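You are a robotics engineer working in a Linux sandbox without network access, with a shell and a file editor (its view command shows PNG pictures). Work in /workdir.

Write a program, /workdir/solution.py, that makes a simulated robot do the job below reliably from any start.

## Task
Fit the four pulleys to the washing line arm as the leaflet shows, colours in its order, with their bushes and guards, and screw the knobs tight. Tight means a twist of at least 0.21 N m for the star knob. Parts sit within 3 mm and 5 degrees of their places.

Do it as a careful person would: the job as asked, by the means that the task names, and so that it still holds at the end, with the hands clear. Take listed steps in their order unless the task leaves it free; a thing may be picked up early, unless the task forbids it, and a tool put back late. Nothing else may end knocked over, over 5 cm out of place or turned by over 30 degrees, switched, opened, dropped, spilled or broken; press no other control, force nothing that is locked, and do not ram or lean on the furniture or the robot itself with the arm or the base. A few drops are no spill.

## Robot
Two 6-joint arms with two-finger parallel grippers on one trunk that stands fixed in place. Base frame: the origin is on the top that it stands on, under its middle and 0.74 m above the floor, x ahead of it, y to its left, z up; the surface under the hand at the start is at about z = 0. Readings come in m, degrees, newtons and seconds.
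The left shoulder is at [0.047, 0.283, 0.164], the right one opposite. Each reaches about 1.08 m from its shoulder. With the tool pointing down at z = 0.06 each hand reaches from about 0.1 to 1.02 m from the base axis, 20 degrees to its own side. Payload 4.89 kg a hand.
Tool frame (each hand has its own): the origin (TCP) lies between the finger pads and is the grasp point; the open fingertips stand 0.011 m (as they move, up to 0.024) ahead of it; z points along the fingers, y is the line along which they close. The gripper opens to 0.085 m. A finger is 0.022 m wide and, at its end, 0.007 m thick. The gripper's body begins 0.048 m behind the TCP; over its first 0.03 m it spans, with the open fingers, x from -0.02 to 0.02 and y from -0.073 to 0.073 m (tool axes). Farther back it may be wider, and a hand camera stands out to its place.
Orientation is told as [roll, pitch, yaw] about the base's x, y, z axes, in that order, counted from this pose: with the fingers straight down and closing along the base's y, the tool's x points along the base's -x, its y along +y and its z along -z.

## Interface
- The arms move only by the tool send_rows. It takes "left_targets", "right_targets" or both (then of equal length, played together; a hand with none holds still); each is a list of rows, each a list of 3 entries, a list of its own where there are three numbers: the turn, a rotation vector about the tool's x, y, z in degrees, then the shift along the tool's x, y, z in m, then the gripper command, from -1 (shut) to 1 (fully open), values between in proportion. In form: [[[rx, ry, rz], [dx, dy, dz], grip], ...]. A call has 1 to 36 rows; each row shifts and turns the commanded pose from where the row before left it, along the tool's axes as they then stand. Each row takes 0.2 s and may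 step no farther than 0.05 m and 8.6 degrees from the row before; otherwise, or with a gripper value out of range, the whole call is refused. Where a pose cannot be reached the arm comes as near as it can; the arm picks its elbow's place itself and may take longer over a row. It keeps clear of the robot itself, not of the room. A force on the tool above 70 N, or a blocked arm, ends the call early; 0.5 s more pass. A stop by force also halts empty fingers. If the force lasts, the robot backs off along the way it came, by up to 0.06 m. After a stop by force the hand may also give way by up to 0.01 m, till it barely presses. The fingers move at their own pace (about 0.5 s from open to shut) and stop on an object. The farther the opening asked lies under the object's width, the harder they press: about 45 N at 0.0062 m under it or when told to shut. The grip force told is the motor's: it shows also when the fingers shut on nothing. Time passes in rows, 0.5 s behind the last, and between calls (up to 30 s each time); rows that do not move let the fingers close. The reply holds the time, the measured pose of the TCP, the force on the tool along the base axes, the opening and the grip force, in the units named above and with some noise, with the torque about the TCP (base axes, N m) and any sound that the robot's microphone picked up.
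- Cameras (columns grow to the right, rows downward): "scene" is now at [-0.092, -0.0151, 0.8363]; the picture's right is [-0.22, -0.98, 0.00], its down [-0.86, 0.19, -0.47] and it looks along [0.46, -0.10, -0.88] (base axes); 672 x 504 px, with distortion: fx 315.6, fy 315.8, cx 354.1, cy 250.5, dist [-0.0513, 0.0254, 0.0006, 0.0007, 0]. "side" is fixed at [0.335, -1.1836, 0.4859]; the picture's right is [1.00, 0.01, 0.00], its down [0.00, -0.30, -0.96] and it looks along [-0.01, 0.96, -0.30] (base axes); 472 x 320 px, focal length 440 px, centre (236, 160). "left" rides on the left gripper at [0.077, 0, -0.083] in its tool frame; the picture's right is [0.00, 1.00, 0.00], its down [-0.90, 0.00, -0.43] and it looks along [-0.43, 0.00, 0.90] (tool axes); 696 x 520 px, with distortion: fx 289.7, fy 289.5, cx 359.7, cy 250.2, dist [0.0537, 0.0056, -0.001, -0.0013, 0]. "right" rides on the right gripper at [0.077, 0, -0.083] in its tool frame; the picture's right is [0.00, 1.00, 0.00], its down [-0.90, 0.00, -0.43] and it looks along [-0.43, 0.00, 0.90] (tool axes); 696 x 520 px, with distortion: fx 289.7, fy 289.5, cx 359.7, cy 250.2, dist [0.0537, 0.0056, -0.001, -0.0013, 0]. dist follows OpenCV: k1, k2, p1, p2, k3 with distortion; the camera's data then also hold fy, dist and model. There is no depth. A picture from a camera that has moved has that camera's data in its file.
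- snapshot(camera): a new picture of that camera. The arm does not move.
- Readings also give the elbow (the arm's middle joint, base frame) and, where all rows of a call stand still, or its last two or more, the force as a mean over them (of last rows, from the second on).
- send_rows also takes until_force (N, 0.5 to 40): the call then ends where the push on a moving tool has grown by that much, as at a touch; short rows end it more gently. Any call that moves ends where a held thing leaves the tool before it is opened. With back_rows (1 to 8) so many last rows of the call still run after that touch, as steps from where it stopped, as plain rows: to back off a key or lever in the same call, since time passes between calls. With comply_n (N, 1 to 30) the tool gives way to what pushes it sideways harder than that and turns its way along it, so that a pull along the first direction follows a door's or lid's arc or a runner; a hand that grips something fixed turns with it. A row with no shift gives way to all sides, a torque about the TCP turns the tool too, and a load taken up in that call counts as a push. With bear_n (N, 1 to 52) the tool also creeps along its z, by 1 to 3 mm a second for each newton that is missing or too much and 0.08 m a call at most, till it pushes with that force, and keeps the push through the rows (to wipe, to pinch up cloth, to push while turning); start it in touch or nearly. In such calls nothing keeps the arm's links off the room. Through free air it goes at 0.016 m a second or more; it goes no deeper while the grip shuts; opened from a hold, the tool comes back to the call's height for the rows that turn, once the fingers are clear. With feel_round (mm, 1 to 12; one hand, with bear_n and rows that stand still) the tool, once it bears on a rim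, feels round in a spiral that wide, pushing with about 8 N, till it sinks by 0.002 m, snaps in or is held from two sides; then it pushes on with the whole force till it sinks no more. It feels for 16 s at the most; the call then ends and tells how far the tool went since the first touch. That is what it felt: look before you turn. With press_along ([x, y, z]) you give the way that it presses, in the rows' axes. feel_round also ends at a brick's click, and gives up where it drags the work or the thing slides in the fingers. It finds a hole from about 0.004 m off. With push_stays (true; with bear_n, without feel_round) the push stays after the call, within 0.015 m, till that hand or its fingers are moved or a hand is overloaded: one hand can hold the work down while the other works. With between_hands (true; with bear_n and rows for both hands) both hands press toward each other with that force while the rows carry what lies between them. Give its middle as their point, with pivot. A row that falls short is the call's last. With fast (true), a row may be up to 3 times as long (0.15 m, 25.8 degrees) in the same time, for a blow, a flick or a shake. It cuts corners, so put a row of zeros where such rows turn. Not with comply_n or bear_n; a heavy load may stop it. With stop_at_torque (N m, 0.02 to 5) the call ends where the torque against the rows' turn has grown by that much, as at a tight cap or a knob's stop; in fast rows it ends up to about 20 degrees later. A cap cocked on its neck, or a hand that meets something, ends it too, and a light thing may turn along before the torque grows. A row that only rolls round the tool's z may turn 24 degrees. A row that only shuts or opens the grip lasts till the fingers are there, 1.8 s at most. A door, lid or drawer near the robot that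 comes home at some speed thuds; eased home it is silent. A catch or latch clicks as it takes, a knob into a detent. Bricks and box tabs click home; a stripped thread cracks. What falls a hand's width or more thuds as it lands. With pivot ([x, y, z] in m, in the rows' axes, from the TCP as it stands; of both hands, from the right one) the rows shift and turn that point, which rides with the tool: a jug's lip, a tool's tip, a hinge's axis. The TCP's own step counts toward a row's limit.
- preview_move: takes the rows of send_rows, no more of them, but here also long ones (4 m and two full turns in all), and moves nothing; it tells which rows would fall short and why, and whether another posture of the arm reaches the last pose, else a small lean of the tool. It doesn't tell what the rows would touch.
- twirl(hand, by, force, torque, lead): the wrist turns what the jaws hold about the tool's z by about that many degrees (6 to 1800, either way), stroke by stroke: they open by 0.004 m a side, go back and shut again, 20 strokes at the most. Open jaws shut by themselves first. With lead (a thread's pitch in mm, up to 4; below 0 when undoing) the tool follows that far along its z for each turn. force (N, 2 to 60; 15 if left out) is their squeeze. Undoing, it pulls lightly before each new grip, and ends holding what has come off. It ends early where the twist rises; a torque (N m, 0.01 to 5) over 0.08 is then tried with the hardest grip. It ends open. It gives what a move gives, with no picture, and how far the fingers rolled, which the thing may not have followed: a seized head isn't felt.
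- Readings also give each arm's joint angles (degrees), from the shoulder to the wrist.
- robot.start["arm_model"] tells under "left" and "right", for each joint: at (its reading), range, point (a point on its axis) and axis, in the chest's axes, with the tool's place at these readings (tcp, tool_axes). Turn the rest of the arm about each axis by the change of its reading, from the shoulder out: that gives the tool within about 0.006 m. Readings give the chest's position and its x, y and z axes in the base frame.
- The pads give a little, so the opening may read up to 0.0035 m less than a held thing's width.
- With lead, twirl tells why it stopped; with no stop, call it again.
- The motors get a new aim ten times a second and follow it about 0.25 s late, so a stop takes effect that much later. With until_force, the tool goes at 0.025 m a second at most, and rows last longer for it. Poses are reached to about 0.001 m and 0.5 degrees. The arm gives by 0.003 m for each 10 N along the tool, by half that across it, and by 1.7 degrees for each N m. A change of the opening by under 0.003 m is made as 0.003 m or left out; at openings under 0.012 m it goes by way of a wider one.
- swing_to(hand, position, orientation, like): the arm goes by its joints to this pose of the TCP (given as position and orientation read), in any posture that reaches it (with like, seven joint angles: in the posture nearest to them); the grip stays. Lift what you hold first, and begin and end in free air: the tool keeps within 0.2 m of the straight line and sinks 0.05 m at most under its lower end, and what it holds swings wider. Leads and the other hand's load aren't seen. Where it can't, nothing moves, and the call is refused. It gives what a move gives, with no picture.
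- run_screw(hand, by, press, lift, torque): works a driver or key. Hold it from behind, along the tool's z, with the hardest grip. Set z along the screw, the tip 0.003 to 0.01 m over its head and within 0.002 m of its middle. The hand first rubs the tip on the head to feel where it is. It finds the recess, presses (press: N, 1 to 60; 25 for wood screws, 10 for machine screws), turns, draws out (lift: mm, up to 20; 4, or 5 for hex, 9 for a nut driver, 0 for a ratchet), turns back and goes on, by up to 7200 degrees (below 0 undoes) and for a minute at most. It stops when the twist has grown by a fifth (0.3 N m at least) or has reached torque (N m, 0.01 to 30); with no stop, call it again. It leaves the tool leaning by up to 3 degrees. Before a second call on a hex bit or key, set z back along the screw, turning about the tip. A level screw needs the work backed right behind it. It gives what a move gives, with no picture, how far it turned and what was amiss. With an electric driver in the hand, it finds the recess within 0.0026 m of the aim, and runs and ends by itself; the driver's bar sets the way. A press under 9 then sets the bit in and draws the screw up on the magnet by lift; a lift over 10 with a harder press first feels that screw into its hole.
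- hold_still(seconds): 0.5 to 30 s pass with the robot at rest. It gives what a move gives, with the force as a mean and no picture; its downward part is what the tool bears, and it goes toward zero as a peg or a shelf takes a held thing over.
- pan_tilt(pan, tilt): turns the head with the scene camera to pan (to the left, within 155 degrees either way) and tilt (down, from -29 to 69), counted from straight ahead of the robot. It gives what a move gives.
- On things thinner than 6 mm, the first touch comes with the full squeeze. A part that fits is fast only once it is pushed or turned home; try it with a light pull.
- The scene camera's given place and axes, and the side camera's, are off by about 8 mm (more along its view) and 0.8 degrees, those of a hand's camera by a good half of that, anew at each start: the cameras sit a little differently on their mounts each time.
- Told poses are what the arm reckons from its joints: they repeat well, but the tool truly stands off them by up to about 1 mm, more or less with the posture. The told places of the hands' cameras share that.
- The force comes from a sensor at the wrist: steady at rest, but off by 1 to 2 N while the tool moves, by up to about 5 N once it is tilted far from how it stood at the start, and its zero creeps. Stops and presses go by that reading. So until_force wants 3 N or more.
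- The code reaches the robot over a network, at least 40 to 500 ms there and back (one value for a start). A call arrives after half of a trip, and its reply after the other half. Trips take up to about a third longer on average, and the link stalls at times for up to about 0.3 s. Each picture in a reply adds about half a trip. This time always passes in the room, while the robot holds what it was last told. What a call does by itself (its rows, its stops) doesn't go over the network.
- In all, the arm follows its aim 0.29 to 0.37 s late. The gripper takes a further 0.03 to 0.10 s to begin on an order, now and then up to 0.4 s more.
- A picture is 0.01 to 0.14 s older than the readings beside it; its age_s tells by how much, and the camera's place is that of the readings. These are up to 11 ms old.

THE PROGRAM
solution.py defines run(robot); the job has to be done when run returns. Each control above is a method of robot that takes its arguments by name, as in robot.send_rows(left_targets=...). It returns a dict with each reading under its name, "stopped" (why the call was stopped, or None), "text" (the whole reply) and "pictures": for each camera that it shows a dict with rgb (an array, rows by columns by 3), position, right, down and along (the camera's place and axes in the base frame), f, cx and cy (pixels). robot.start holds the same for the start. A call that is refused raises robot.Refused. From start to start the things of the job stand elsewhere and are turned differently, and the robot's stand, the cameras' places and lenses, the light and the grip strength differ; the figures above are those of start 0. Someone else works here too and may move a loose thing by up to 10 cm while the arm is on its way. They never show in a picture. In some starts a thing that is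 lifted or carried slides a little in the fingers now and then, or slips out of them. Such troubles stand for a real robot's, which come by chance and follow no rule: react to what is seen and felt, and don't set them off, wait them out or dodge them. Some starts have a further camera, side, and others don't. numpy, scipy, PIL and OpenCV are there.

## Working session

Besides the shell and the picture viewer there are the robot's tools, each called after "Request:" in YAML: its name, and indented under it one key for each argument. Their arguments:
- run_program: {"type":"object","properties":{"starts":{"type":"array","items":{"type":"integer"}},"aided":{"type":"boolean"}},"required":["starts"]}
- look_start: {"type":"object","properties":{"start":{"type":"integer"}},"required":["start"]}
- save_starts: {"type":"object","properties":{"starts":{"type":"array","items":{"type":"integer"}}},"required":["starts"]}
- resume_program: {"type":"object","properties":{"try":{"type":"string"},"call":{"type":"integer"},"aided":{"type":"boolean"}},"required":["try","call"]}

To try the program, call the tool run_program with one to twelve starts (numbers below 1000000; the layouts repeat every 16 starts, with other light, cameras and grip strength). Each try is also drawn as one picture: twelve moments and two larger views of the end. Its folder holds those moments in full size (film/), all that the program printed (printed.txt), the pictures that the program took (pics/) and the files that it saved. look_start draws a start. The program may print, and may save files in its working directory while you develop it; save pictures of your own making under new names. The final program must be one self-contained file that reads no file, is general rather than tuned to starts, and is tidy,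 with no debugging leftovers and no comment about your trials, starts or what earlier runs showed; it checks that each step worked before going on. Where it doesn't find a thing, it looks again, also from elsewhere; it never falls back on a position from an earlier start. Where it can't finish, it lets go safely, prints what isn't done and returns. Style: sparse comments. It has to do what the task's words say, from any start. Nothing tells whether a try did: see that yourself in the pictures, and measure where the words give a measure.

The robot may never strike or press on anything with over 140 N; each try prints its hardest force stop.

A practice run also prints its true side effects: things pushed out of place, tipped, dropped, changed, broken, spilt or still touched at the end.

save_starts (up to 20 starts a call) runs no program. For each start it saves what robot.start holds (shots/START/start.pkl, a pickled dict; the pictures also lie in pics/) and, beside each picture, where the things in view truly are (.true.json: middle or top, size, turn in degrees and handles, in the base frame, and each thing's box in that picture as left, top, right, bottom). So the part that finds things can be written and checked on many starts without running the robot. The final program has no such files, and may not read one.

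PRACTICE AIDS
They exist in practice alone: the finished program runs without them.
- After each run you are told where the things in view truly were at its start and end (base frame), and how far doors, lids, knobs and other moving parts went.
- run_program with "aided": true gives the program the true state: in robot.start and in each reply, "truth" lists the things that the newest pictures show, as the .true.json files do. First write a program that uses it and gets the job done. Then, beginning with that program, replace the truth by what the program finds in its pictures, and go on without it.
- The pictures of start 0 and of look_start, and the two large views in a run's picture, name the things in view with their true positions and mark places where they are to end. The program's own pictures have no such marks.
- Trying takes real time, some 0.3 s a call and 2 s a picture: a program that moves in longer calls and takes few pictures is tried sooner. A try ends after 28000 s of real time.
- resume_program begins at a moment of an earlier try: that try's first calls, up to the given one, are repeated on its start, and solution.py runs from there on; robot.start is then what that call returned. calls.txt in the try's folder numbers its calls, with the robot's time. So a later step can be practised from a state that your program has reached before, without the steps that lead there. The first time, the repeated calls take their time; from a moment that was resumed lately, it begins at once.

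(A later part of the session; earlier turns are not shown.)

View /workdir/v/g0.png

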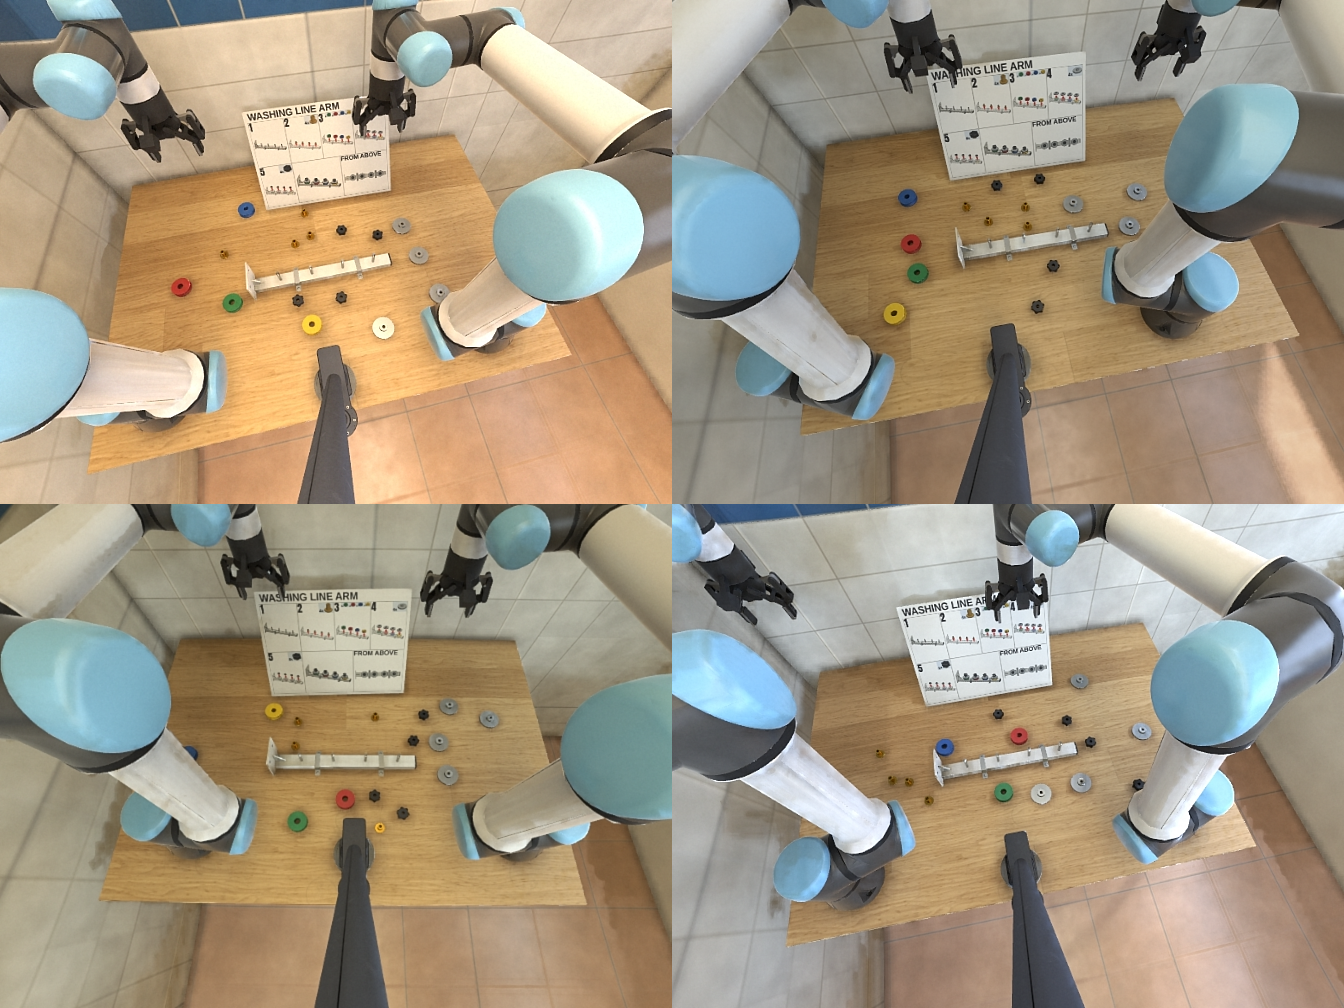

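View /workdir/v/g1.png

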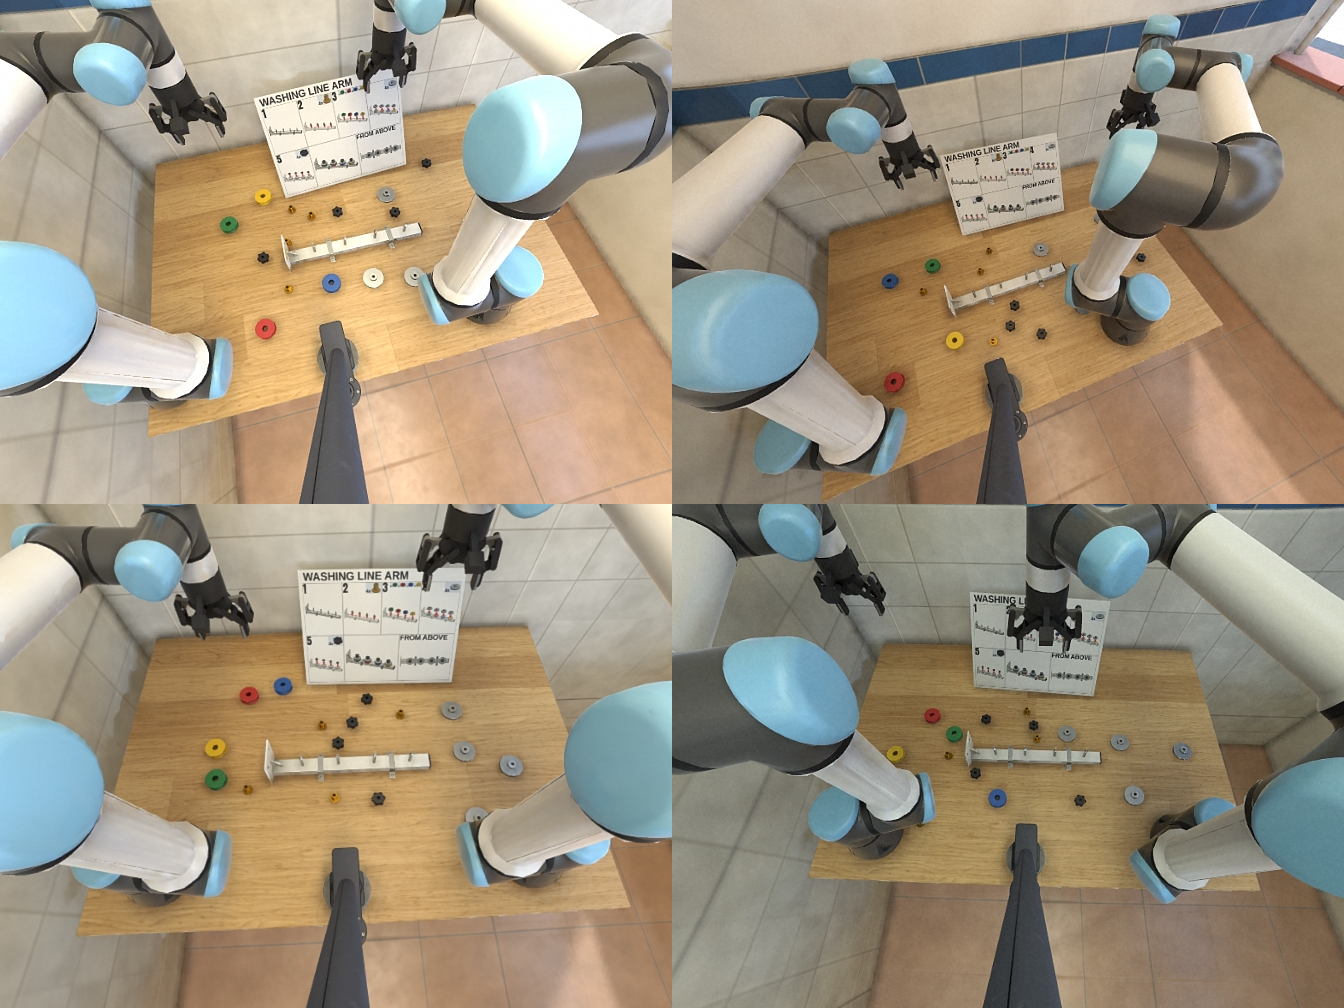

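View /workdir/v/g2.png

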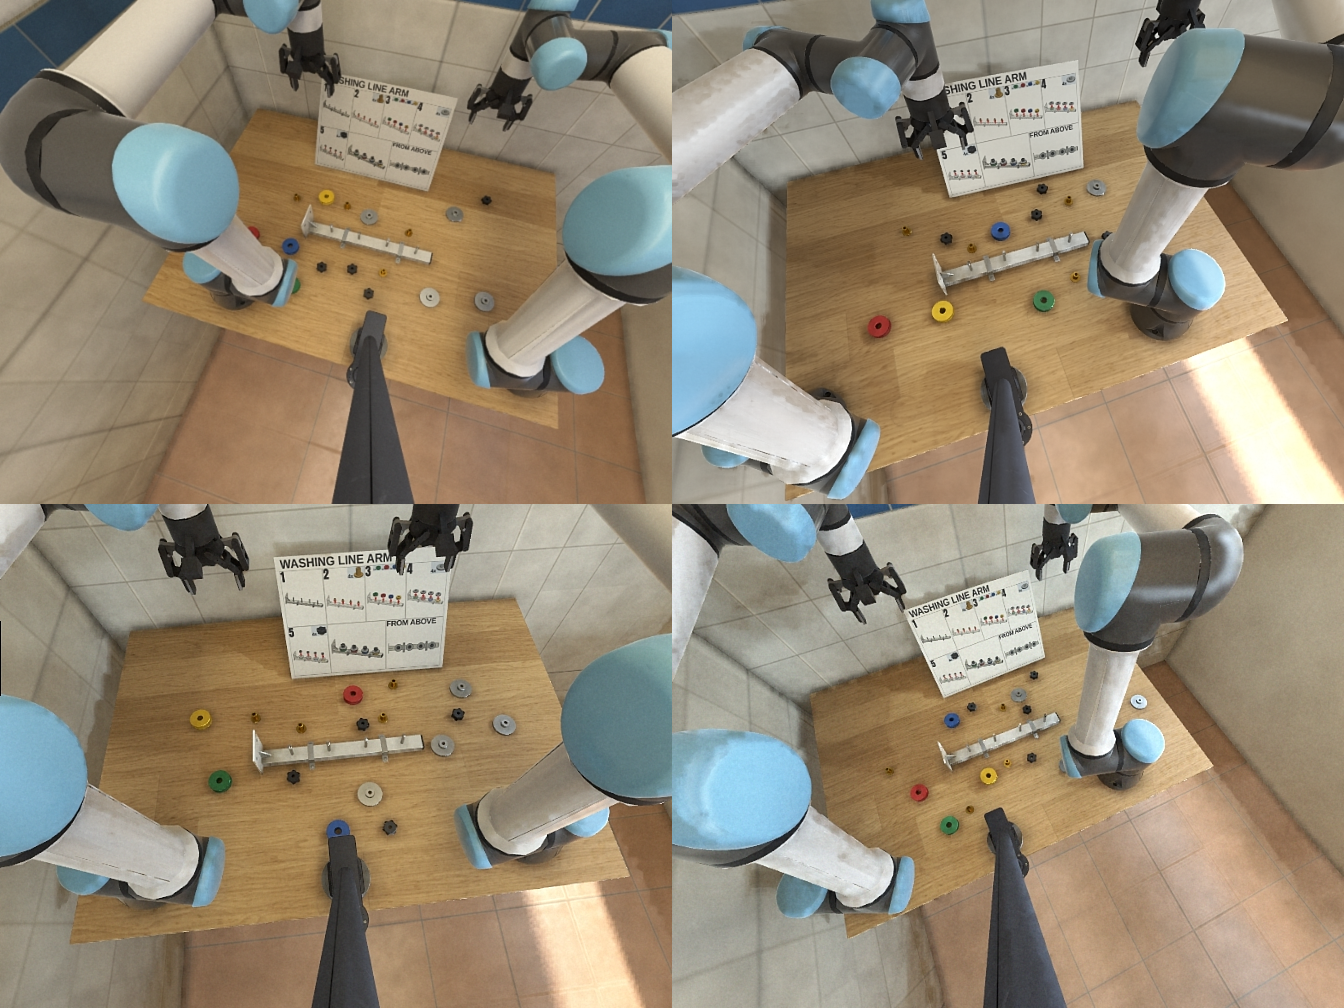

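View /workdir/v/g3.png

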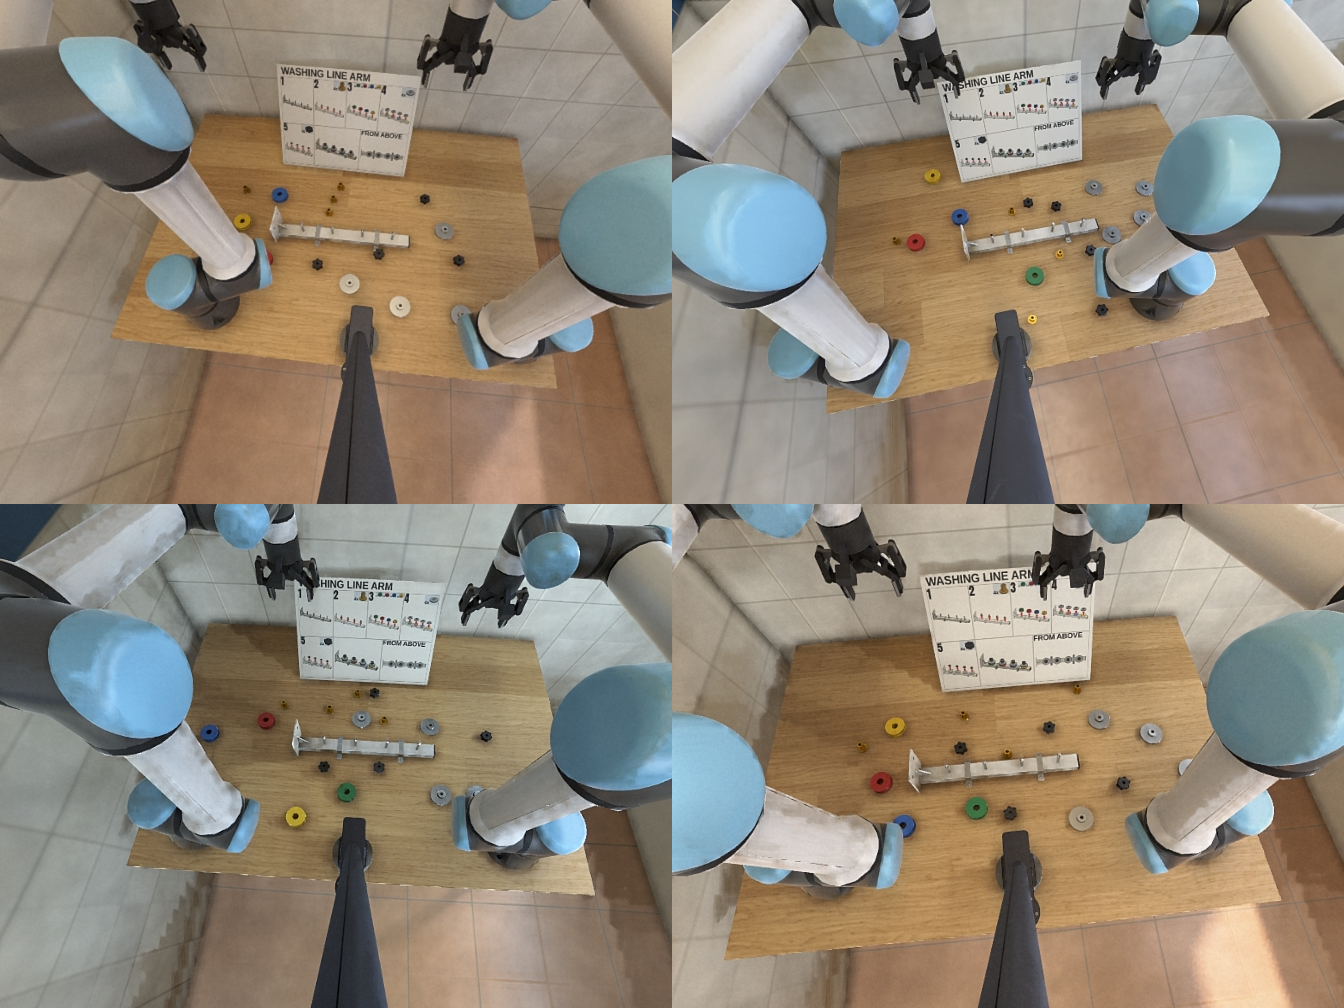

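```bash
cd /workdir; python3 -c "
import json,glob
for s in range(16):
    T={}
    for f in glob.glob(f'shots/{s}/pics/*.true.json'):
        for t in json.load(open(f))['things']:
            T[(t['name'],tuple(t['centre']))]=t
    print(s,len(T),set((t['name'].split()[-1],tuple(t['size']),t['tilt'],tuple(t['foot_top_z'])) for t in T.values()))
    print('   ',' '.join('%s(%.2f,%.2f)'%(k[0][:3],k[1][0],k[1][1]) for k in sorted(T)))
"
```

```text
0 16 {('pulley', (0.052, 0.051, 0.017), 0, (0.0, 0.017)), ('guard', (0.059, 0.059, 0.016), 0, (0.0, 0.016)), ('knob', (0.032, 0.032, 0.019), 0, (0.0, 0.019)), ('bush', (0.026, 0.026, 0.022), 0, (0.0, 0.022))}
    blu(0.58,0.19) bra(0.42,0.05) bra(0.43,0.26) bra(0.44,-0.00) bra(0.53,0.00) gre(0.27,0.24) lin(0.11,-0.15) lin(0.17,-0.33) lin(0.30,-0.31) lin(0.42,-0.29) red(0.35,0.38) sta(0.22,-0.06) sta(0.23,0.06) sta(0.39,-0.21) sta(0.43,-0.10) yel(0.16,0.03)
1 16 {('pulley', (0.052, 0.051, 0.017), 0, (0.0, 0.017)), ('guard', (0.059, 0.059, 0.016), 0, (0.0, 0.016)), ('knob', (0.032, 0.032, 0.019), 0, (0.0, 0.019)), ('bush', (0.026, 0.026, 0.022), 0, (0.0, 0.022))}
    blu(0.52,0.22) bra(0.36,-0.11) bra(0.39,-0.00) bra(0.42,-0.12) bra(0.45,0.05) gre(0.27,0.20) lin(0.16,-0.49) lin(0.31,-0.39) lin(0.41,-0.25) lin(0.41,-0.45) red(0.36,0.21) sta(0.12,-0.09) sta(0.23,-0.15) sta(0.51,-0.17) sta(0.51,-0.05) yel(0.17,0.26)
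2 16 {('pulley', (0.052, 0.051, 0.017), 0, (0.0, 0.017)), ('guard', (0.059, 0.059, 0.016), 0, (0.0, 0.016)), ('knob', (0.032, 0.032, 0.019), 0, (0.0, 0.019)), ('bush', (0.026, 0.026, 0.022), 0, (0.0, 0.022))}
    blu(0.27,0.49) bra(0.07,-0.07) bra(0.31,0.17) bra(0.39,0.17) bra(0.41,-0.06) gre(0.08,0.15) lin(0.22,-0.26) lin(0.32,-0.25) lin(0.40,-0.41) lin(0.45,-0.29) red(0.14,0.03) sta(0.11,-0.13) sta(0.15,-0.06) sta(0.32,-0.17) sta(0.41,-0.21) yel(0.42,0.25)
3 16 {('knob', (0.032, 0.032, 0.019), 0, (0.0, 0.019)), ('leaflet', (0.42, 0.193, 0.265), 0, (0.0, 0.265)), ('bush', (0.026, 0.026, 0.022), 0, (0.0, 0.022)), ('pulley', (0.052, 0.051, 0.017), 0, (0.0, 0.017)), ('guard', (0.059, 0.059, 0.016), 0, (0.0, 0.016))}
    blu(0.39,0.16) bra(0.23,0.22) bra(0.30,0.27) bra(0.31,0.32) bra(0.41,0.36) gre(0.21,0.01) lin(0.19,-0.09) lin(0.20,-0.21) lin(0.33,-0.44) lin(0.55,-0.30) pul(0.65,0.00) red(0.38,-0.07) sta(0.16,-0.36) sta(0.32,-0.27) sta(0.40,-0.22) sta(0.47,-0.01)
4 16 {('pulley', (0.052, 0.051, 0.017), 0, (0.0, 0.017)), ('guard', (0.059, 0.059, 0.016), 0, (0.0, 0.016)), ('knob', (0.032, 0.032, 0.019), 0, (0.0, 0.019)), ('bush', (0.026, 0.026, 0.022), 0, (0.0, 0.022))}
    blu(0.20,-0.03) bra(0.22,0.10) bra(0.36,0.07) bra(0.43,-0.01) bra(0.47,0.04) gre(0.46,0.24) lin(0.16,-0.26) lin(0.19,-0.14) lin(0.28,-0.48) lin(0.45,-0.26) red(0.12,0.17) sta(0.32,0.15) sta(0.38,-0.27) sta(0.42,-0.09) sta(0.54,-0.43) yel(0.54,0.12)
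5 16 {('pulley', (0.052, 0.051, 0.017), 0, (0.0, 0.017)), ('guard', (0.059, 0.059, 0.016), 0, (0.0, 0.016)), ('knob', (0.032, 0.032, 0.019), 0, (0.0, 0.019)), ('bush', (0.026, 0.026, 0.022), 0, (0.0, 0.022))}
    blu(0.47,0.26) bra(0.15,-0.01) bra(0.39,0.16) bra(0.40,-0.04) bra(0.47,-0.10) gre(0.48,0.11) lin(0.15,-0.32) lin(0.31,-0.47) lin(0.41,-0.28) lin(0.46,-0.56) red(0.14,0.29) sta(0.12,-0.16) sta(0.17,-0.08) sta(0.23,-0.11) sta(0.24,-0.60) yel(0.19,0.10)
6 16 {('pulley', (0.052, 0.051, 0.017), 0, (0.0, 0.017)), ('guard', (0.059, 0.059, 0.016), 0, (0.0, 0.016)), ('knob', (0.032, 0.032, 0.019), 0, (0.0, 0.019)), ('bush', (0.026, 0.026, 0.022), 0, (0.0, 0.022))}
    blu(0.56,0.16) bra(0.22,0.02) bra(0.25,0.24) bra(0.43,0.05) bra(0.45,-0.16) gre(0.28,0.32) lin(0.15,-0.32) lin(0.28,-0.43) lin(0.33,-0.32) lin(0.46,-0.31) red(0.54,0.26) sta(0.21,-0.08) sta(0.37,0.01) sta(0.43,-0.03) sta(0.50,-0.07) yel(0.37,0.33)
7 16 {('pulley', (0.052, 0.051, 0.017), 0, (0.0, 0.017)), ('guard', (0.059, 0.059, 0.016), 0, (0.0, 0.016)), ('knob', (0.032, 0.032, 0.019), 0, (0.0, 0.019)), ('bush', (0.026, 0.026, 0.022), 0, (0.0, 0.022))}
    blu(0.17,0.09) bra(0.09,0.30) bra(0.30,0.25) bra(0.37,-0.03) bra(0.47,0.01) gre(0.38,0.24) lin(0.19,-0.32) lin(0.34,-0.49) lin(0.36,-0.29) lin(0.39,-0.12) red(0.45,0.32) sta(0.17,-0.15) sta(0.24,0.16) sta(0.42,-0.01) sta(0.43,0.14) yel(0.30,0.41)
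8 16 {('pulley', (0.052, 0.051, 0.017), 0, (0.0, 0.017)), ('guard', (0.059, 0.059, 0.016), 0, (0.0, 0.016)), ('knob', (0.032, 0.032, 0.019), 0, (0.0, 0.019)), ('bush', (0.026, 0.026, 0.022), 0, (0.0, 0.022))}
    blu(0.22,0.31) bra(0.22,0.01) bra(0.38,-0.04) bra(0.41,0.36) bra(0.42,0.18) gre(0.11,0.26) lin(0.18,-0.14) lin(0.22,-0.30) lin(0.40,0.10) lin(0.49,-0.17) red(0.23,0.45) sta(0.14,0.04) sta(0.18,0.19) sta(0.20,0.10) sta(0.58,-0.27) yel(0.43,0.26)
9 16 {('pulley', (0.052, 0.051, 0.017), 0, (0.0, 0.017)), ('guard', (0.059, 0.059, 0.016), 0, (0.0, 0.016)), ('knob', (0.032, 0.032, 0.019), 0, (0.0, 0.019)), ('bush', (0.026, 0.026, 0.022), 0, (0.0, 0.022))}
    blu(0.40,-0.10) bra(0.21,-0.25) bra(0.37,-0.02) bra(0.44,-0.32) bra(0.48,0.15) gre(0.17,-0.15) lin(0.13,-0.54) lin(0.17,-0.36) lin(0.24,-0.50) lin(0.46,-0.42) red(0.23,0.25) sta(0.29,-0.38) sta(0.42,-0.22) sta(0.42,0.04) sta(0.50,-0.26) yel(0.22,0.09)
10 16 {('pulley', (0.052, 0.051, 0.017), 0, (0.0, 0.017)), ('guard', (0.059, 0.059, 0.016), 0, (0.0, 0.016)), ('knob', (0.032, 0.032, 0.019), 0, (0.0, 0.019)), ('bush', (0.026, 0.026, 0.022), 0, (0.0, 0.022))}
    blu(0.10,0.01) bra(0.38,0.08) bra(0.39,-0.14) bra(0.43,0.19) bra(0.49,-0.18) gre(0.26,0.28) lin(0.19,-0.07) lin(0.29,-0.27) lin(0.33,-0.45) lin(0.46,-0.36) red(0.47,-0.07) sta(0.10,-0.11) sta(0.25,0.10) sta(0.37,-0.08) sta(0.37,-0.33) yel(0.44,0.34)
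11 16 {('pulley', (0.052, 0.051, 0.017), 0, (0.0, 0.017)), ('guard', (0.059, 0.059, 0.016), 0, (0.0, 0.016)), ('knob', (0.032, 0.032, 0.019), 0, (0.0, 0.019)), ('bush', (0.026, 0.026, 0.022), 0, (0.0, 0.022))}
    blu(0.45,0.02) bra(0.13,0.07) bra(0.22,-0.10) bra(0.35,0.27) bra(0.42,-0.16) gre(0.11,0.14) lin(0.14,-0.28) lin(0.25,-0.62) lin(0.37,-0.52) lin(0.45,-0.24) red(0.24,0.19) sta(0.20,-0.18) sta(0.38,-0.24) sta(0.47,-0.06) sta(0.50,-0.32) yel(0.20,-0.03)
12 16 {('pulley', (0.052, 0.051, 0.017), 0, (0.0, 0.017)), ('guard', (0.059, 0.059, 0.016), 0, (0.0, 0.016)), ('knob', (0.032, 0.032, 0.019), 0, (0.0, 0.019)), ('bush', (0.026, 0.026, 0.022), 0, (0.0, 0.022))}
    blu(0.43,0.30) bra(0.39,0.13) bra(0.43,0.13) bra(0.44,0.42) bra(0.49,0.11) gre(0.34,0.50) lin(0.10,-0.28) lin(0.11,-0.10) lin(0.16,0.04) lin(0.36,-0.23) red(0.20,0.30) sta(0.20,0.14) sta(0.25,-0.04) sta(0.26,-0.27) sta(0.46,-0.17) yel(0.32,0.40)
13 16 {('pulley', (0.052, 0.051, 0.017), 0, (0.0, 0.017)), ('guard', (0.059, 0.059, 0.016), 0, (0.0, 0.016)), ('knob', (0.032, 0.032, 0.019), 0, (0.0, 0.019)), ('bush', (0.026, 0.026, 0.022), 0, (0.0, 0.022))}
    blu(0.42,0.09) bra(0.06,-0.07) bra(0.23,-0.19) bra(0.38,0.29) bra(0.41,-0.07) gre(0.18,-0.10) lin(0.26,-0.36) lin(0.30,-0.47) lin(0.41,-0.52) lin(0.44,-0.36) red(0.36,0.23) sta(0.04,-0.26) sta(0.22,-0.28) sta(0.39,-0.21) sta(0.42,-0.13) yel(0.59,0.16)
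14 16 {('pulley', (0.052, 0.051, 0.017), 0, (0.0, 0.017)), ('guard', (0.059, 0.059, 0.016), 0, (0.0, 0.016)), ('knob', (0.032, 0.032, 0.019), 0, (0.0, 0.019)), ('bush', (0.026, 0.026, 0.022), 0, (0.0, 0.022))}
    blu(0.32,0.45) bra(0.40,-0.07) bra(0.43,0.10) bra(0.44,0.24) bra(0.50,0.01) gre(0.16,0.03) lin(0.17,-0.24) lin(0.18,-0.34) lin(0.39,-0.21) lin(0.41,-0.00) red(0.38,0.29) sta(0.23,0.10) sta(0.24,-0.06) sta(0.36,-0.38) sta(0.50,-0.04) yel(0.09,0.16)
15 16 {('pulley', (0.052, 0.051, 0.017), 0, (0.0, 0.017)), ('guard', (0.059, 0.059, 0.016), 0, (0.0, 0.016)), ('knob', (0.032, 0.032, 0.019), 0, (0.0, 0.019)), ('bush', (0.026, 0.026, 0.022), 0, (0.0, 0.022))}
    blu(0.13,0.26) bra(0.29,0.00) bra(0.35,0.38) bra(0.42,0.11) bra(0.48,-0.21) gre(0.16,0.09) lin(0.11,-0.16) lin(0.21,-0.45) lin(0.32,-0.38) lin(0.37,-0.25) red(0.25,0.32) sta(0.14,0.01) sta(0.18,-0.27) sta(0.32,0.12) sta(0.36,-0.11) yel(0.40,0.29)
```

```bash
cd /workdir; grep -h -o '{"name": "pul[^}]*}' shots/*/pics/*.true.json; cat > lib0.py <<'EOF'
import numpy as np, pickle
from scipy.spatial.transform import Rotation as Rot
R0 = np.diag([-1.0, 1.0, -1.0])
def rot(roll=0, pitch=0, yaw=0):
    return Rot.from_euler('xyz', [roll, pitch, yaw], degrees=True).as_matrix() @ R0
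class Arm:
    def __init__(s, robot, name):
        s.r = robot; s.n = name; s.take(robot.start); s.g = 1.0
    def take(s, rep):
        s.rep = rep
        s.p = np.array(rep[s.n + '_position']); s.R = rot(*rep[s.n + '_orientation'])
    def rows(s, p, R, g=None, step=0.045, p0=None, R0_=None):
        if g is not None: s.g = g
        p0 = s.p if p0 is None else p0; Ra = s.R if R0_ is None else R0_
        rv = Rot.from_matrix(Ra.T @ R).as_rotvec()
        d = np.array(p) - p0
        n = int(max(1, np.ceil(np.linalg.norm(d) / step), np.ceil(np.degrees(np.linalg.norm(rv)) / 8.0)))
        out = []
        for i in range(n):
            out.append([np.degrees(rv / n).tolist(), (Ra.T @ d / n).tolist(), s.g])
            Ra = Ra @ Rot.from_rotvec(rv / n).as_matrix()
        return out
    def go(s, p, R, g=None, step=0.045, **kw):
        rep = s.r.send_rows(**{s.n + '_targets': s.rows(p, R, g, step)}, **kw)
        s.take(rep)
        print(s.n, 'go', np.round(p, 4), '->', s.p, rep[s.n + '_orientation'], rep['stopped'], rep['t'], list(rep.get('pictures', {})), rep[s.n+'_force'], rep[s.n+'_grip_width'], rep[s.n+'_joint angles'])
        return rep
EOF
cat lib0.py > solution.py; cat >> solution.py <<'EOF'
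def run(robot):
    print([a for a in dir(robot) if not a.startswith('_')])
    L = Arm(robot, 'left'); R = Arm(robot, 'right')
    pics = []
    def snap(c):
        rep = robot.snapshot(camera=c); pics.append(rep); return rep
    rep = L.go([0.4, 0.45, 0.3], rot()); print(rep['text'])
    R.go([0.5, -0.08, 0.27], rot(0, -35, 0)); print(snap('right')['text'])
    R.go([0.55, 0.03, 0.25], rot(0, -35, 0)); snap('right')
    R.go([0.55, -0.17, 0.25], rot(0, -35, 0)); snap('right')
    R.go([0.55, -0.08, 0.12], rot(0, -35, 0)); snap('right')
    R.go([0.3, 0.0, 0.25], rot()); snap('right')
    R.go([0.3, 0.0, 0.13], rot()); snap('right')
    R.go([0.32, 0.07, 0.10], rot()); snap('right')
    R.go([0.30, -0.1, 0.10], rot()); snap('right')
    R.go([0.23, -0.1, 0.07], rot(0,-45,0)); snap('right')
    R.go([0.30, -0.1, 0.12], rot())
    for x, y in [(0.302, -0.312), (0.394, -0.207), (0.44, -0.004), (0.581, 0.186)][:3]:
        R.go([x, y, 0.12], rot()); snap('right')
        R.go([x, y, 0.05], rot()); snap('right')
        R.go([x, y, 0.02], rot()); snap('right')
        R.go([x, y, 0.12], rot())
    R.go([0.4, -0.35, 0.3], rot())
    x, y = 0.346, 0.384
    L.go([x, y, 0.12], rot()); snap('left')
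    L.go([x, y, 0.05], rot()); snap('left')
    L.go([x, y, 0.02], rot()); snap('left')
    L.go([x, y, 0.12], rot())
    L.go([x-0.03, y, 0.04], rot(0,-35,0)); snap('left')
    L.go([x, y, 0.2], rot())
    pickle.dump(pics, open('pics.pkl', 'wb'))
EOF
```

```text
{"name": "pulley leaflet", "centre": [0.648, 0.001, 0.133], "size": [0.42, 0.193, 0.265], "yaw": -89.0, "tilt": 0, "foot_top_z": [0.0, 0.265], "box": [-28, 96, 190, 322]}
{"name": "pulley leaflet", "centre": [0.648, 0.001, 0.133], "size": [0.42, 0.193, 0.265], "yaw": -89.0, "tilt": 0, "foot_top_z": [0.0, 0.265], "box": [212, 168, 751, 490]}
{"name": "pulley leaflet", "centre": [0.648, 0.001, 0.133], "size": [0.42, 0.193, 0.265], "yaw": -89.0, "tilt": 0, "foot_top_z": [0.0, 0.265], "box": [223, 83, 380, 203]}
{"name": "pulley leaflet", "centre": [0.648, 0.001, 0.133], "size": [0.42, 0.193, 0.265], "yaw": -89.0, "tilt": 0, "foot_top_z": [0.0, 0.265], "box": [265, 69, 395, 204]}
```

Request:
run_program:
  starts: [0]
  aided: true

```text
start 0: the program ran to its end; ended at 69 s after 52 calls; force stops 0; side effects: none; picture: runs/002_start0/film.png
truly, at the start (base frame, m): brass bush middle [0.431, 0.262, 0.011], turned -167.0 degrees; green pulley middle [0.268, 0.24, 0.009], turned 111.0 degrees; line guard middle [0.302, -0.312, 0.008], turned -36.0 degrees; brass bush middle [0.44, -0.004, 0.011], turned -180.0 degrees; red pulley middle [0.346, 0.384, 0.009], turned -63.0 degrees; line guard middle [0.113, -0.151, 0.008], turned -170.0 degrees; brass bush middle [0.529, 0.002, 0.011], turned 157.0 degrees; blue pulley middle [0.581, 0.186, 0.009], turned -157.0 degrees; line guard middle [0.416, -0.292, 0.008], turned -105.0 degrees; brass bush middle [0.421, 0.046, 0.011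], turned 30.0 degrees; yellow pulley middle [0.16, 0.033, 0.009], turned 97.0 degrees; line guard middle [0.173, -0.333, 0.008], turned -98.0 degrees; star knob middle [0.394, -0.207, 0.01], turned -78.0 degrees; star knob middle [0.235, 0.061, 0.01], turned 119.0 degrees; star knob middle [0.435, -0.102, 0.01], turned 147.0 degrees; star knob middle [0.218, -0.058, 0.01], turned 99.0 degrees
truly, at the end (base frame, m): brass bush middle [0.431, 0.262, 0.011], turned -167.0 degrees; green pulley middle [0.268, 0.24, 0.009], turned 111.0 degrees; line guard middle [0.302, -0.312, 0.008], turned -36.0 degrees; brass bush middle [0.44, -0.004, 0.011], turned -180.0 degrees; red pulley middle [0.346, 0.384, 0.009], turned -63.0 degrees; line guard middle [0.113, -0.151, 0.008], turned -170.0 degrees; brass bush middle [0.529, 0.002, 0.011], turned 157.0 degrees; blue pulley middle [0.581, 0.186, 0.009], turned -157.0 degrees; line guard middle [0.416, -0.292, 0.008], turned -105.0 degrees; brass bush middle [0.421, 0.046, 0.011], turned 29.0 degrees; yellow pulley middle [0.16, 0.033, 0.009], turned 97.0 degrees; line guard middle [0.173, -0.333, 0.008], turned -98.0 degrees; star knob middle [0.394, -0.207, 0.01], turned -78.0 degrees; star knob middle [0.235, 0.061, 0.01], turned 119.0 degrees; star knob middle [0.435, -0.102, 0.01], turned 147.0 degrees; star knob middle [0.218, -0.058, 0.01], turned 99.0 degrees
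0.12 ] -> [ 0.3018 -0.3122  0.1198] [-0.1, 0.1, 0.2] None 36.5 [] [-0.6, 0.5, -0.4] 0.0851 [-6.2, -32.6, 0.0, 146.7, 114.0, 90.1, -6.5]
right go [ 0.394 -0.207  0.12 ] -> [ 0.3952 -0.207   0.1205] [0.3, -0.2, 0.2] None 38.5 [] [-0.6, 0.0, -0.3] 0.0851 [12.6, -6.7, 0.0, 131.5, 125.1, 89.7, 12.4]
right go [ 0.394 -0.207  0.05 ] -> [ 0.3931 -0.2077  0.0503] [-0.1, 0.2, -0.3] None 40.6 [] [-0.3, 0.0, 0.2] 0.0851 [12.8, 2.1, 0.0, 136.9, 138.8, 90.1, 13.0]
right go [ 0.394 -0.207  0.02 ] -> [ 0.3939 -0.2065  0.0201] [-0.1, 0.2, -0.3] None 42.5 [] [-0.5, 0.1, 0.5] 0.0851 [12.9, 7.1, 0.0, 138.5, 145.3, 90.1, 13.1]
right go [ 0.394 -0.207  0.12 ] -> [ 0.3938 -0.2075  0.1202] [0.3, -0.5, 0.2] None 44.8 [] [-0.4, 0.3, -0.4] 0.0851 [12.5, -7.0, 0.0, 131.9, 125.6, 89.8, 12.3]
right go [ 0.44  -0.004  0.12 ] -> [ 0.44   -0.0032  0.1188] [-0.2, 0.2, 0.2] None 47.1 [] [-0.5, 0.0, -0.4] 0.0851 [33.9, 16.2, 0.0, 106.4, 122.3, 90.0, 33.7]
right go [ 0.44  -0.004  0.05 ] -> [ 0.4404 -0.0042  0.0498] [0.0, -0.1, -0.3] None 49.1 [] [-0.6, 0.6, 0.1] 0.0851 [33.8, 22.0, 0.0, 110.8, 132.8, 90.1, 34.2]
right go [ 0.44  -0.004  0.02 ] -> [ 0.4395 -0.0036  0.0204] [0.0, -0.1, 0.2] None 51.0 [] [-0.6, 0.4, 0.0] 0.0851 [33.9, 25.0, 0.0, 112.0, 137.1, 90.1, 33.7]
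right go [ 0.44  -0.004  0.12 ] -> [ 0.44   -0.0045  0.1204] [0.2, 0.2, 0.2] None 53.2 [] [-0.1, 0.1, -0.3] 0.0851 [33.7, 15.8, 0.0, 106.6, 122.4, 89.7, 33.5]
right go [ 0.4  -0.35  0.3 ] -> [ 0.3988 -0.3491  0.3004] [0.0, 0.0, -0.3] None 56.0 [] [-0.3, 0.4, -0.3] 0.0851 [-11.0, -24.0, 0.0, 115.4, 91.4, 90.0, -10.7]
left go [0.346 0.384 0.12 ] -> [0.3454 0.3844 0.1202] [0.0, 0.1, 0.0] None 58.2 [] [0.4, -0.1, 0.5] 0.0851 [-20.6, -27.1, 0.0, 144.4, 117.3, 90.1, -20.6]
left go [0.346 0.384 0.05 ] -> [0.346  0.3849 0.0506] [0.0, 0.1, 0.0] None 60.2 [] [0.0, -0.1, 0.5] 0.0851 [-20.7, -16.3, 0.0, 151.7, 135.3, 90.0, -20.7]
left go [0.346 0.384 0.02 ] -> [0.3461 0.3838 0.0196] [0.0, 0.1, 0.0] None 62.2 [] [0.4, -0.1, 1.0] 0.0851 [-20.5, -9.2, 0.0, 154.4, 145.1, 90.0, -20.5]
left go [0.346 0.384 0.12 ] -> [0.345  0.3842 0.1204] [0.0, -0.1, 0.0] None 64.5 [] [-0.1, 0.0, -0.1] 0.0851 [-20.6, -27.2, 0.0, 144.5, 117.3, 90.0, -20.6]
left go [0.316 0.384 0.04 ] -> [0.3341 0.3839 0.0878] [0.5, -14.0, 0.0] None 66.2 [] [1.1, 0.4, 1.4] 0.0851 [-27.7, -38.2, 0.0, 158.4, 132.8, 84.0, -27.0]
left go [0.346 0.384 0.2  ] -> [0.3458 0.3841 0.1997] [-0.2, -0.2, -0.1] None 68.7 [] [0.2, 0.1, -0.2] 0.0851 [-20.8, -32.8, 0.0, 134.5, 101.9, 89.7, -20.9]
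```

```bash
cd /workdir; ls runs/002_start0 runs/002_start0/pics; head -70 runs/002_start0/printed.txt | cut -c1-250; head -8 runs/002_start0/calls.txt | cut -c1-200
```

```text
runs/002_start0:
calls.txt
film
film.png
pics
pics.pkl
printed.txt
solution.py

runs/002_start0/pics:
000_left.json
000_left.png
000_right.json
000_right.png
000_scene.json
000_scene.png
000_side.json
000_side.png
003_right.json
003_right.png
006_right.json
006_right.png
008_right.json
008_right.png
011_right.json
011_right.png
013_right.json
013_right.png
016_right.json
016_right.png
018_right.json
018_right.png
020_right.json
020_right.png
023_right.json
023_right.png
027_right.json
027_right.png
029_right.json
029_right.png
032_right.json
032_right.png
035_right.json
035_right.png
038_right.json
038_right.png
040_right.json
040_right.png
044_right.json
044_right.png
046_right.json
046_right.png
048_right.json
048_right.png
053_left.json
053_left.png
056_left.json
056_left.png
058_left.json
058_left.png
062_left.json
062_left.png
['Refused', 'start']
left go [0.4  0.45 0.3 ] -> [0.3998 0.4494 0.2994] [-0.2, -0.1, 0.0] None 2.1 [] [0.1, -0.5, 0.1] 0.0851 [-28.3, -24.9, 0.0, 116.0, 91.1, 89.8, -28.3]
t: 2.1
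left_position: [0.3998, 0.4494, 0.2994]
left_orientation: [-0.2, -0.1, 0.0]
left_force: [0.1, -0.5, 0.1]
left_moment: [0.05, 0.01, 0.01]
left_grip_width: 0.0851
left_grasp_force: 0.1
left_joint angles: [-28.3, -24.9, 0.0, 116.0, 91.1, 89.8, -28.3]
left_elbow: [-0.0939, 0.3291, 0.5501]
right_position: [0.5125, -0.2286, 0.3122]
right_orientation: [0.0, 0.0, 0.1]
right_force: [0.0, -0.1, 0.1]
right_moment: [0.02, -0.01, 0.0]
right_grip_width: 0.0851
right_grasp_force: 0.0
right_joint angles: [7.1, -2.4, 0.0, 97.5, 95.1, 90.0, 7.0]
right_elbow: [0.0409, -0.415, 0.589]
left joints allow a turn about the tool's z of: [140.0, -200.0]
chest position: [0.0001, -0.0, 0.1641]
chest axes: [[1.0, 0.0001, 0.0], [-0.0001, 1.0, 0.0], [0.0, 0.0, 1.0]]
head pan, tilt: [-12.5, 61.8]
right go [ 0.5  -0.08  0.27] -> [ 0.5    -0.0803  0.2698] [0.0, -35.1, -0.3] None 4.1 [] [-0.1, -0.7, -0.8] 0.0851 [31.4, -0.5, 0.0, 116.6, 147.0, 107.6, 26.8]
taken
right go [0.55 0.03 0.25] -> [0.549  0.0302 0.2496] [-0.2, -35.0, 0.3] None 6.5 [] [0.1, -0.8, -1.2] 0.0851 [38.6, 15.7, 0.0, 100.5, 145.0, 111.0, 32.9]
right go [ 0.55 -0.17  0.25] -> [ 0.5505 -0.1698  0.2493] [0.6, -34.8, -0.3] None 9.4 [] [-0.2, -0.5, -1.1] 0.0851 [17.1, -1.7, 0.0, 121.8, 153.8, 99.2, 14.4]
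right go [ 0.55 -0.08  0.12] -> [ 0.5509 -0.0801  0.12  ] [-0.3, -35.1, 0.1] None 11.9 [] [-0.1, -0.1, -1.1] 0.0851 [28.2, 18.6, 0.0, 121.7, 171.9, 106.0, 23.7]
right go [0.3  0.   0.25] -> [ 0.299  -0.0013  0.2499] [0.1, -0.4, 0.2] None 15.0 [] [-0.2, -0.3, -0.4] 0.0851 [44.3, -2.4, 0.0, 106.7, 104.7, 90.3, 44.0]
right go [0.3  0.   0.13] -> [ 0.2998 -0.      0.1296] [0.1, 0.5, -0.3] None 17.4 [] [-0.7, 0.7, 0.2] 0.0851 [44.0, 5.1, 0.0, 118.2, 123.0, 89.6, 44.2]
right go [0.32 0.07 0.1 ] -> [0.32   0.0701 0.0999] [-0.2, -0.1, 0.2] None 19.7 [] [-0.7, -0.4, -0.1] 0.0851 [48.1, 16.5, 0.0, 109.3, 125.7, 90.2, 47.9]
right go [ 0.3 -0.1  0.1] -> [ 0.2998 -0.1     0.1002] [0.0, -0.1, 0.2] None 22.1 [] [-0.6, 0.2, 0.1] 0.0851 [33.6, -3.9, 0.0, 132.7, 128.9, 90.0, 33.3]
right go [ 0.23 -0.1   0.07] -> [ 0.2299 -0.1001  0.0702] [0.4, -45.0, -0.5] None 25.0 [] [0.0, -0.3, -0.7] 0.0851 [65.5, 12.1, 0.0, 151.7, 186.4, 130.0, 57.5]
right go [ 0.3  -0.1   0.12] -> [ 0.3002 -0.0997  0.1195] [-0.2, -0.1, 0.2] None 28.0 [] [-0.3, -0.1, 0.1] 0.0851 [33.7, -5.8, 0.0, 130.9, 125.1, 90.2, 33.5]
right go [ 0.302 -0.312  0.12 ] -> [ 0.3013 -0.3117  0.1202] [0.2, 0.3, -0.3] None 30.0 [] [-0.5, 0.3, -0.2] 0.0851 [-6.5, -32.8, 0.0, 146.6, 113.6, 89.8, -6.3]
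right go [ 0.302 -0.312  0.05 ] -> [ 0.3019 -0.3128  0.0505] [-0.2, -0.1, 0.2] None 32.1 [] [-0.5, 0.8, -0.2] 0.0851 [-6.4, -22.3, 0.0, 154.8, 132.6, 90.1, -6.7]
right go [ 0.302 -0.312  0.02 ] -> [ 0.3014 -0.3119  0.0199] [-0.2, 0.0, -0.2] None 34.2 [] [-0.5, 0.1, 0.2] 0.0851 [-6.2, -14.7, 0.0, 157.7, 143.0, 90.2, -5.9]
right go [ 0.302 -0.312  0.12 ] -> [ 0.3018 -0.3122  0.1198] [-0.1, 0.1, 0.2] None 36.5 [] [-0.6, 0.5, -0.4] 0.0851 [-6.2, -32.6, 0.0, 146.7, 114.0, 90.1, -6.5]
right go [ 0.394 -0.207  0.12 ] -> [ 0.3952 -0.207   0.1205] [0.3, -0.2, 0.2] None 38.5 [] [-0.6, 0.0, -0.3] 0.0851 [12.6, -6.7, 0.0, 131.5, 125.1, 89.7, 12.4]
right go [ 0.394 -0.207  0.05 ] -> [ 0.3931 -0.2077  0.0503] [-0.1, 0.2, -0.3] None 40.6 [] [-0.3, 0.0, 0.2] 0.0851 [12.8, 2.1, 0.0, 136.9, 138.8, 90.1, 13.0]
right go [ 0.394 -0.207  0.02 ] -> [ 0.3939 -0.2065  0.0201] [-0.1, 0.2, -0.3] None 42.5 [] [-0.5, 0.1, 0.5] 0.0851 [12.9, 7.1, 0.0, 138.5, 145.3, 90.1, 13.1]
right go [ 0.394 -0.207  0.12 ] -> [ 0.3938 -0.2075  0.1202] [0.3, -0.5, 0.2] None 44.8 [] [-0.4, 0.3, -0.4] 0.0851 [12.5, -7.0, 0.0, 131.9, 125.6, 89.8, 12.3]
right go [ 0.44  -0.004  0.12 ] -> [ 0.44   -0.0032  0.1188] [-0.2, 0.2, 0.2] None 47.1 [] [-0.5, 0.0, -0.4] 0.0851 [33.9, 16.2, 0.0, 106.4, 122.3, 90.0, 33.7]
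right go [ 0.44  -0.004  0.05 ] -> [ 0.4404 -0.0042  0.0498] [0.0, -0.1, -0.3] None 49.1 [] [-0.6, 0.6, 0.1] 0.0851 [33.8, 22.0, 0.0, 110.8, 132.8, 90.1, 34.2]
right go [ 0.44  -0.004  0.02 ] -> [ 0.4395 -0.0036  0.0204] [0.0, -0.1, 0.2] None 51.0 [] [-0.6, 0.4, 0.0] 0.0851 [33.9, 25.0, 0.0, 112.0, 137.1, 90.1, 33.7]
right go [ 0.44  -0.004  0.12 ] -> [ 0.44   -0.0045  0.1204] [0.2, 0.2, 0.2] None 53.2 [] [-0.1, 0.1, -0.3] 0.0851 [33.7, 15.8, 0.0, 106.6, 122.4, 89.7, 33.5]
right go [ 0.4  -0.35  0.3 ] -> [ 0.3988 -0.3491  0.3004] [0.0, 0.0, -0.3] None 56.0 [] [-0.3, 0.4, -0.3] 0.0851 [-11.0, -24.0, 0.0, 115.4, 91.4, 90.0, -10.7]
left go [0.346 0.384 0.12 ] -> [0.3454 0.3844 0.1202] [0.0, 0.1, 0.0] None 58.2 [] [0.4, -0.1, 0.5] 0.0851 [-20.6, -27.1, 0.0, 144.4, 117.3, 90.1, -20.6]
left go [0.346 0.384 0.05 ] -> [0.346  0.3849 0.0506] [0.0, 0.1, 0.0] None 60.2 [] [0.0, -0.1, 0.5] 0.0851 [-20.7, -16.3, 0.0, 151.7, 135.3, 90.0, -20.7]
left go [0.346 0.384 0.02 ] -> [0.3461 0.3838 0.0196] [0.0, 0.1, 0.0] None 62.2 [] [0.4, -0.1, 1.0] 0.0851 [-20.5, -9.2, 0.0, 154.4, 145.1, 90.0, -20.5]
left go [0.346 0.384 0.12 ] -> [0.345  0.3842 0.1204] [0.0, -0.1, 0.0] None 64.5 [] [-0.1, 0.0, -0.1] 0.0851 [-20.6, -27.2, 0.0, 144.5, 117.3, 90.0, -20.6]
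left go [0.316 0.384 0.04 ] -> [0.3341 0.3839 0.0878] [0.5, -14.0, 0.0] None 66.2 [] [1.1, 0.4, 1.4] 0.0851 [-27.7, -38.2, 0.0, 158.4, 132.8, 84.0, -27.0]
left go [0.346 0.384 0.2  ] -> [0.3458 0.3841 0.1997] [-0.2, -0.2, -0.1] None 68.7 [] [0.2, 0.1, -0.2] 0.0851 [-20.8, -32.8, 0.0, 134.5, 101.9, 89.7, -20.9]
1 2.1 s send_rows
2 4.1 s send_rows
3 4.6 s snapshot
4 6.5 s send_rows
5 7.0 s snapshot
6 9.4 s send_rows
7 9.8 s snapshot
8 11.9 s send_rows
```

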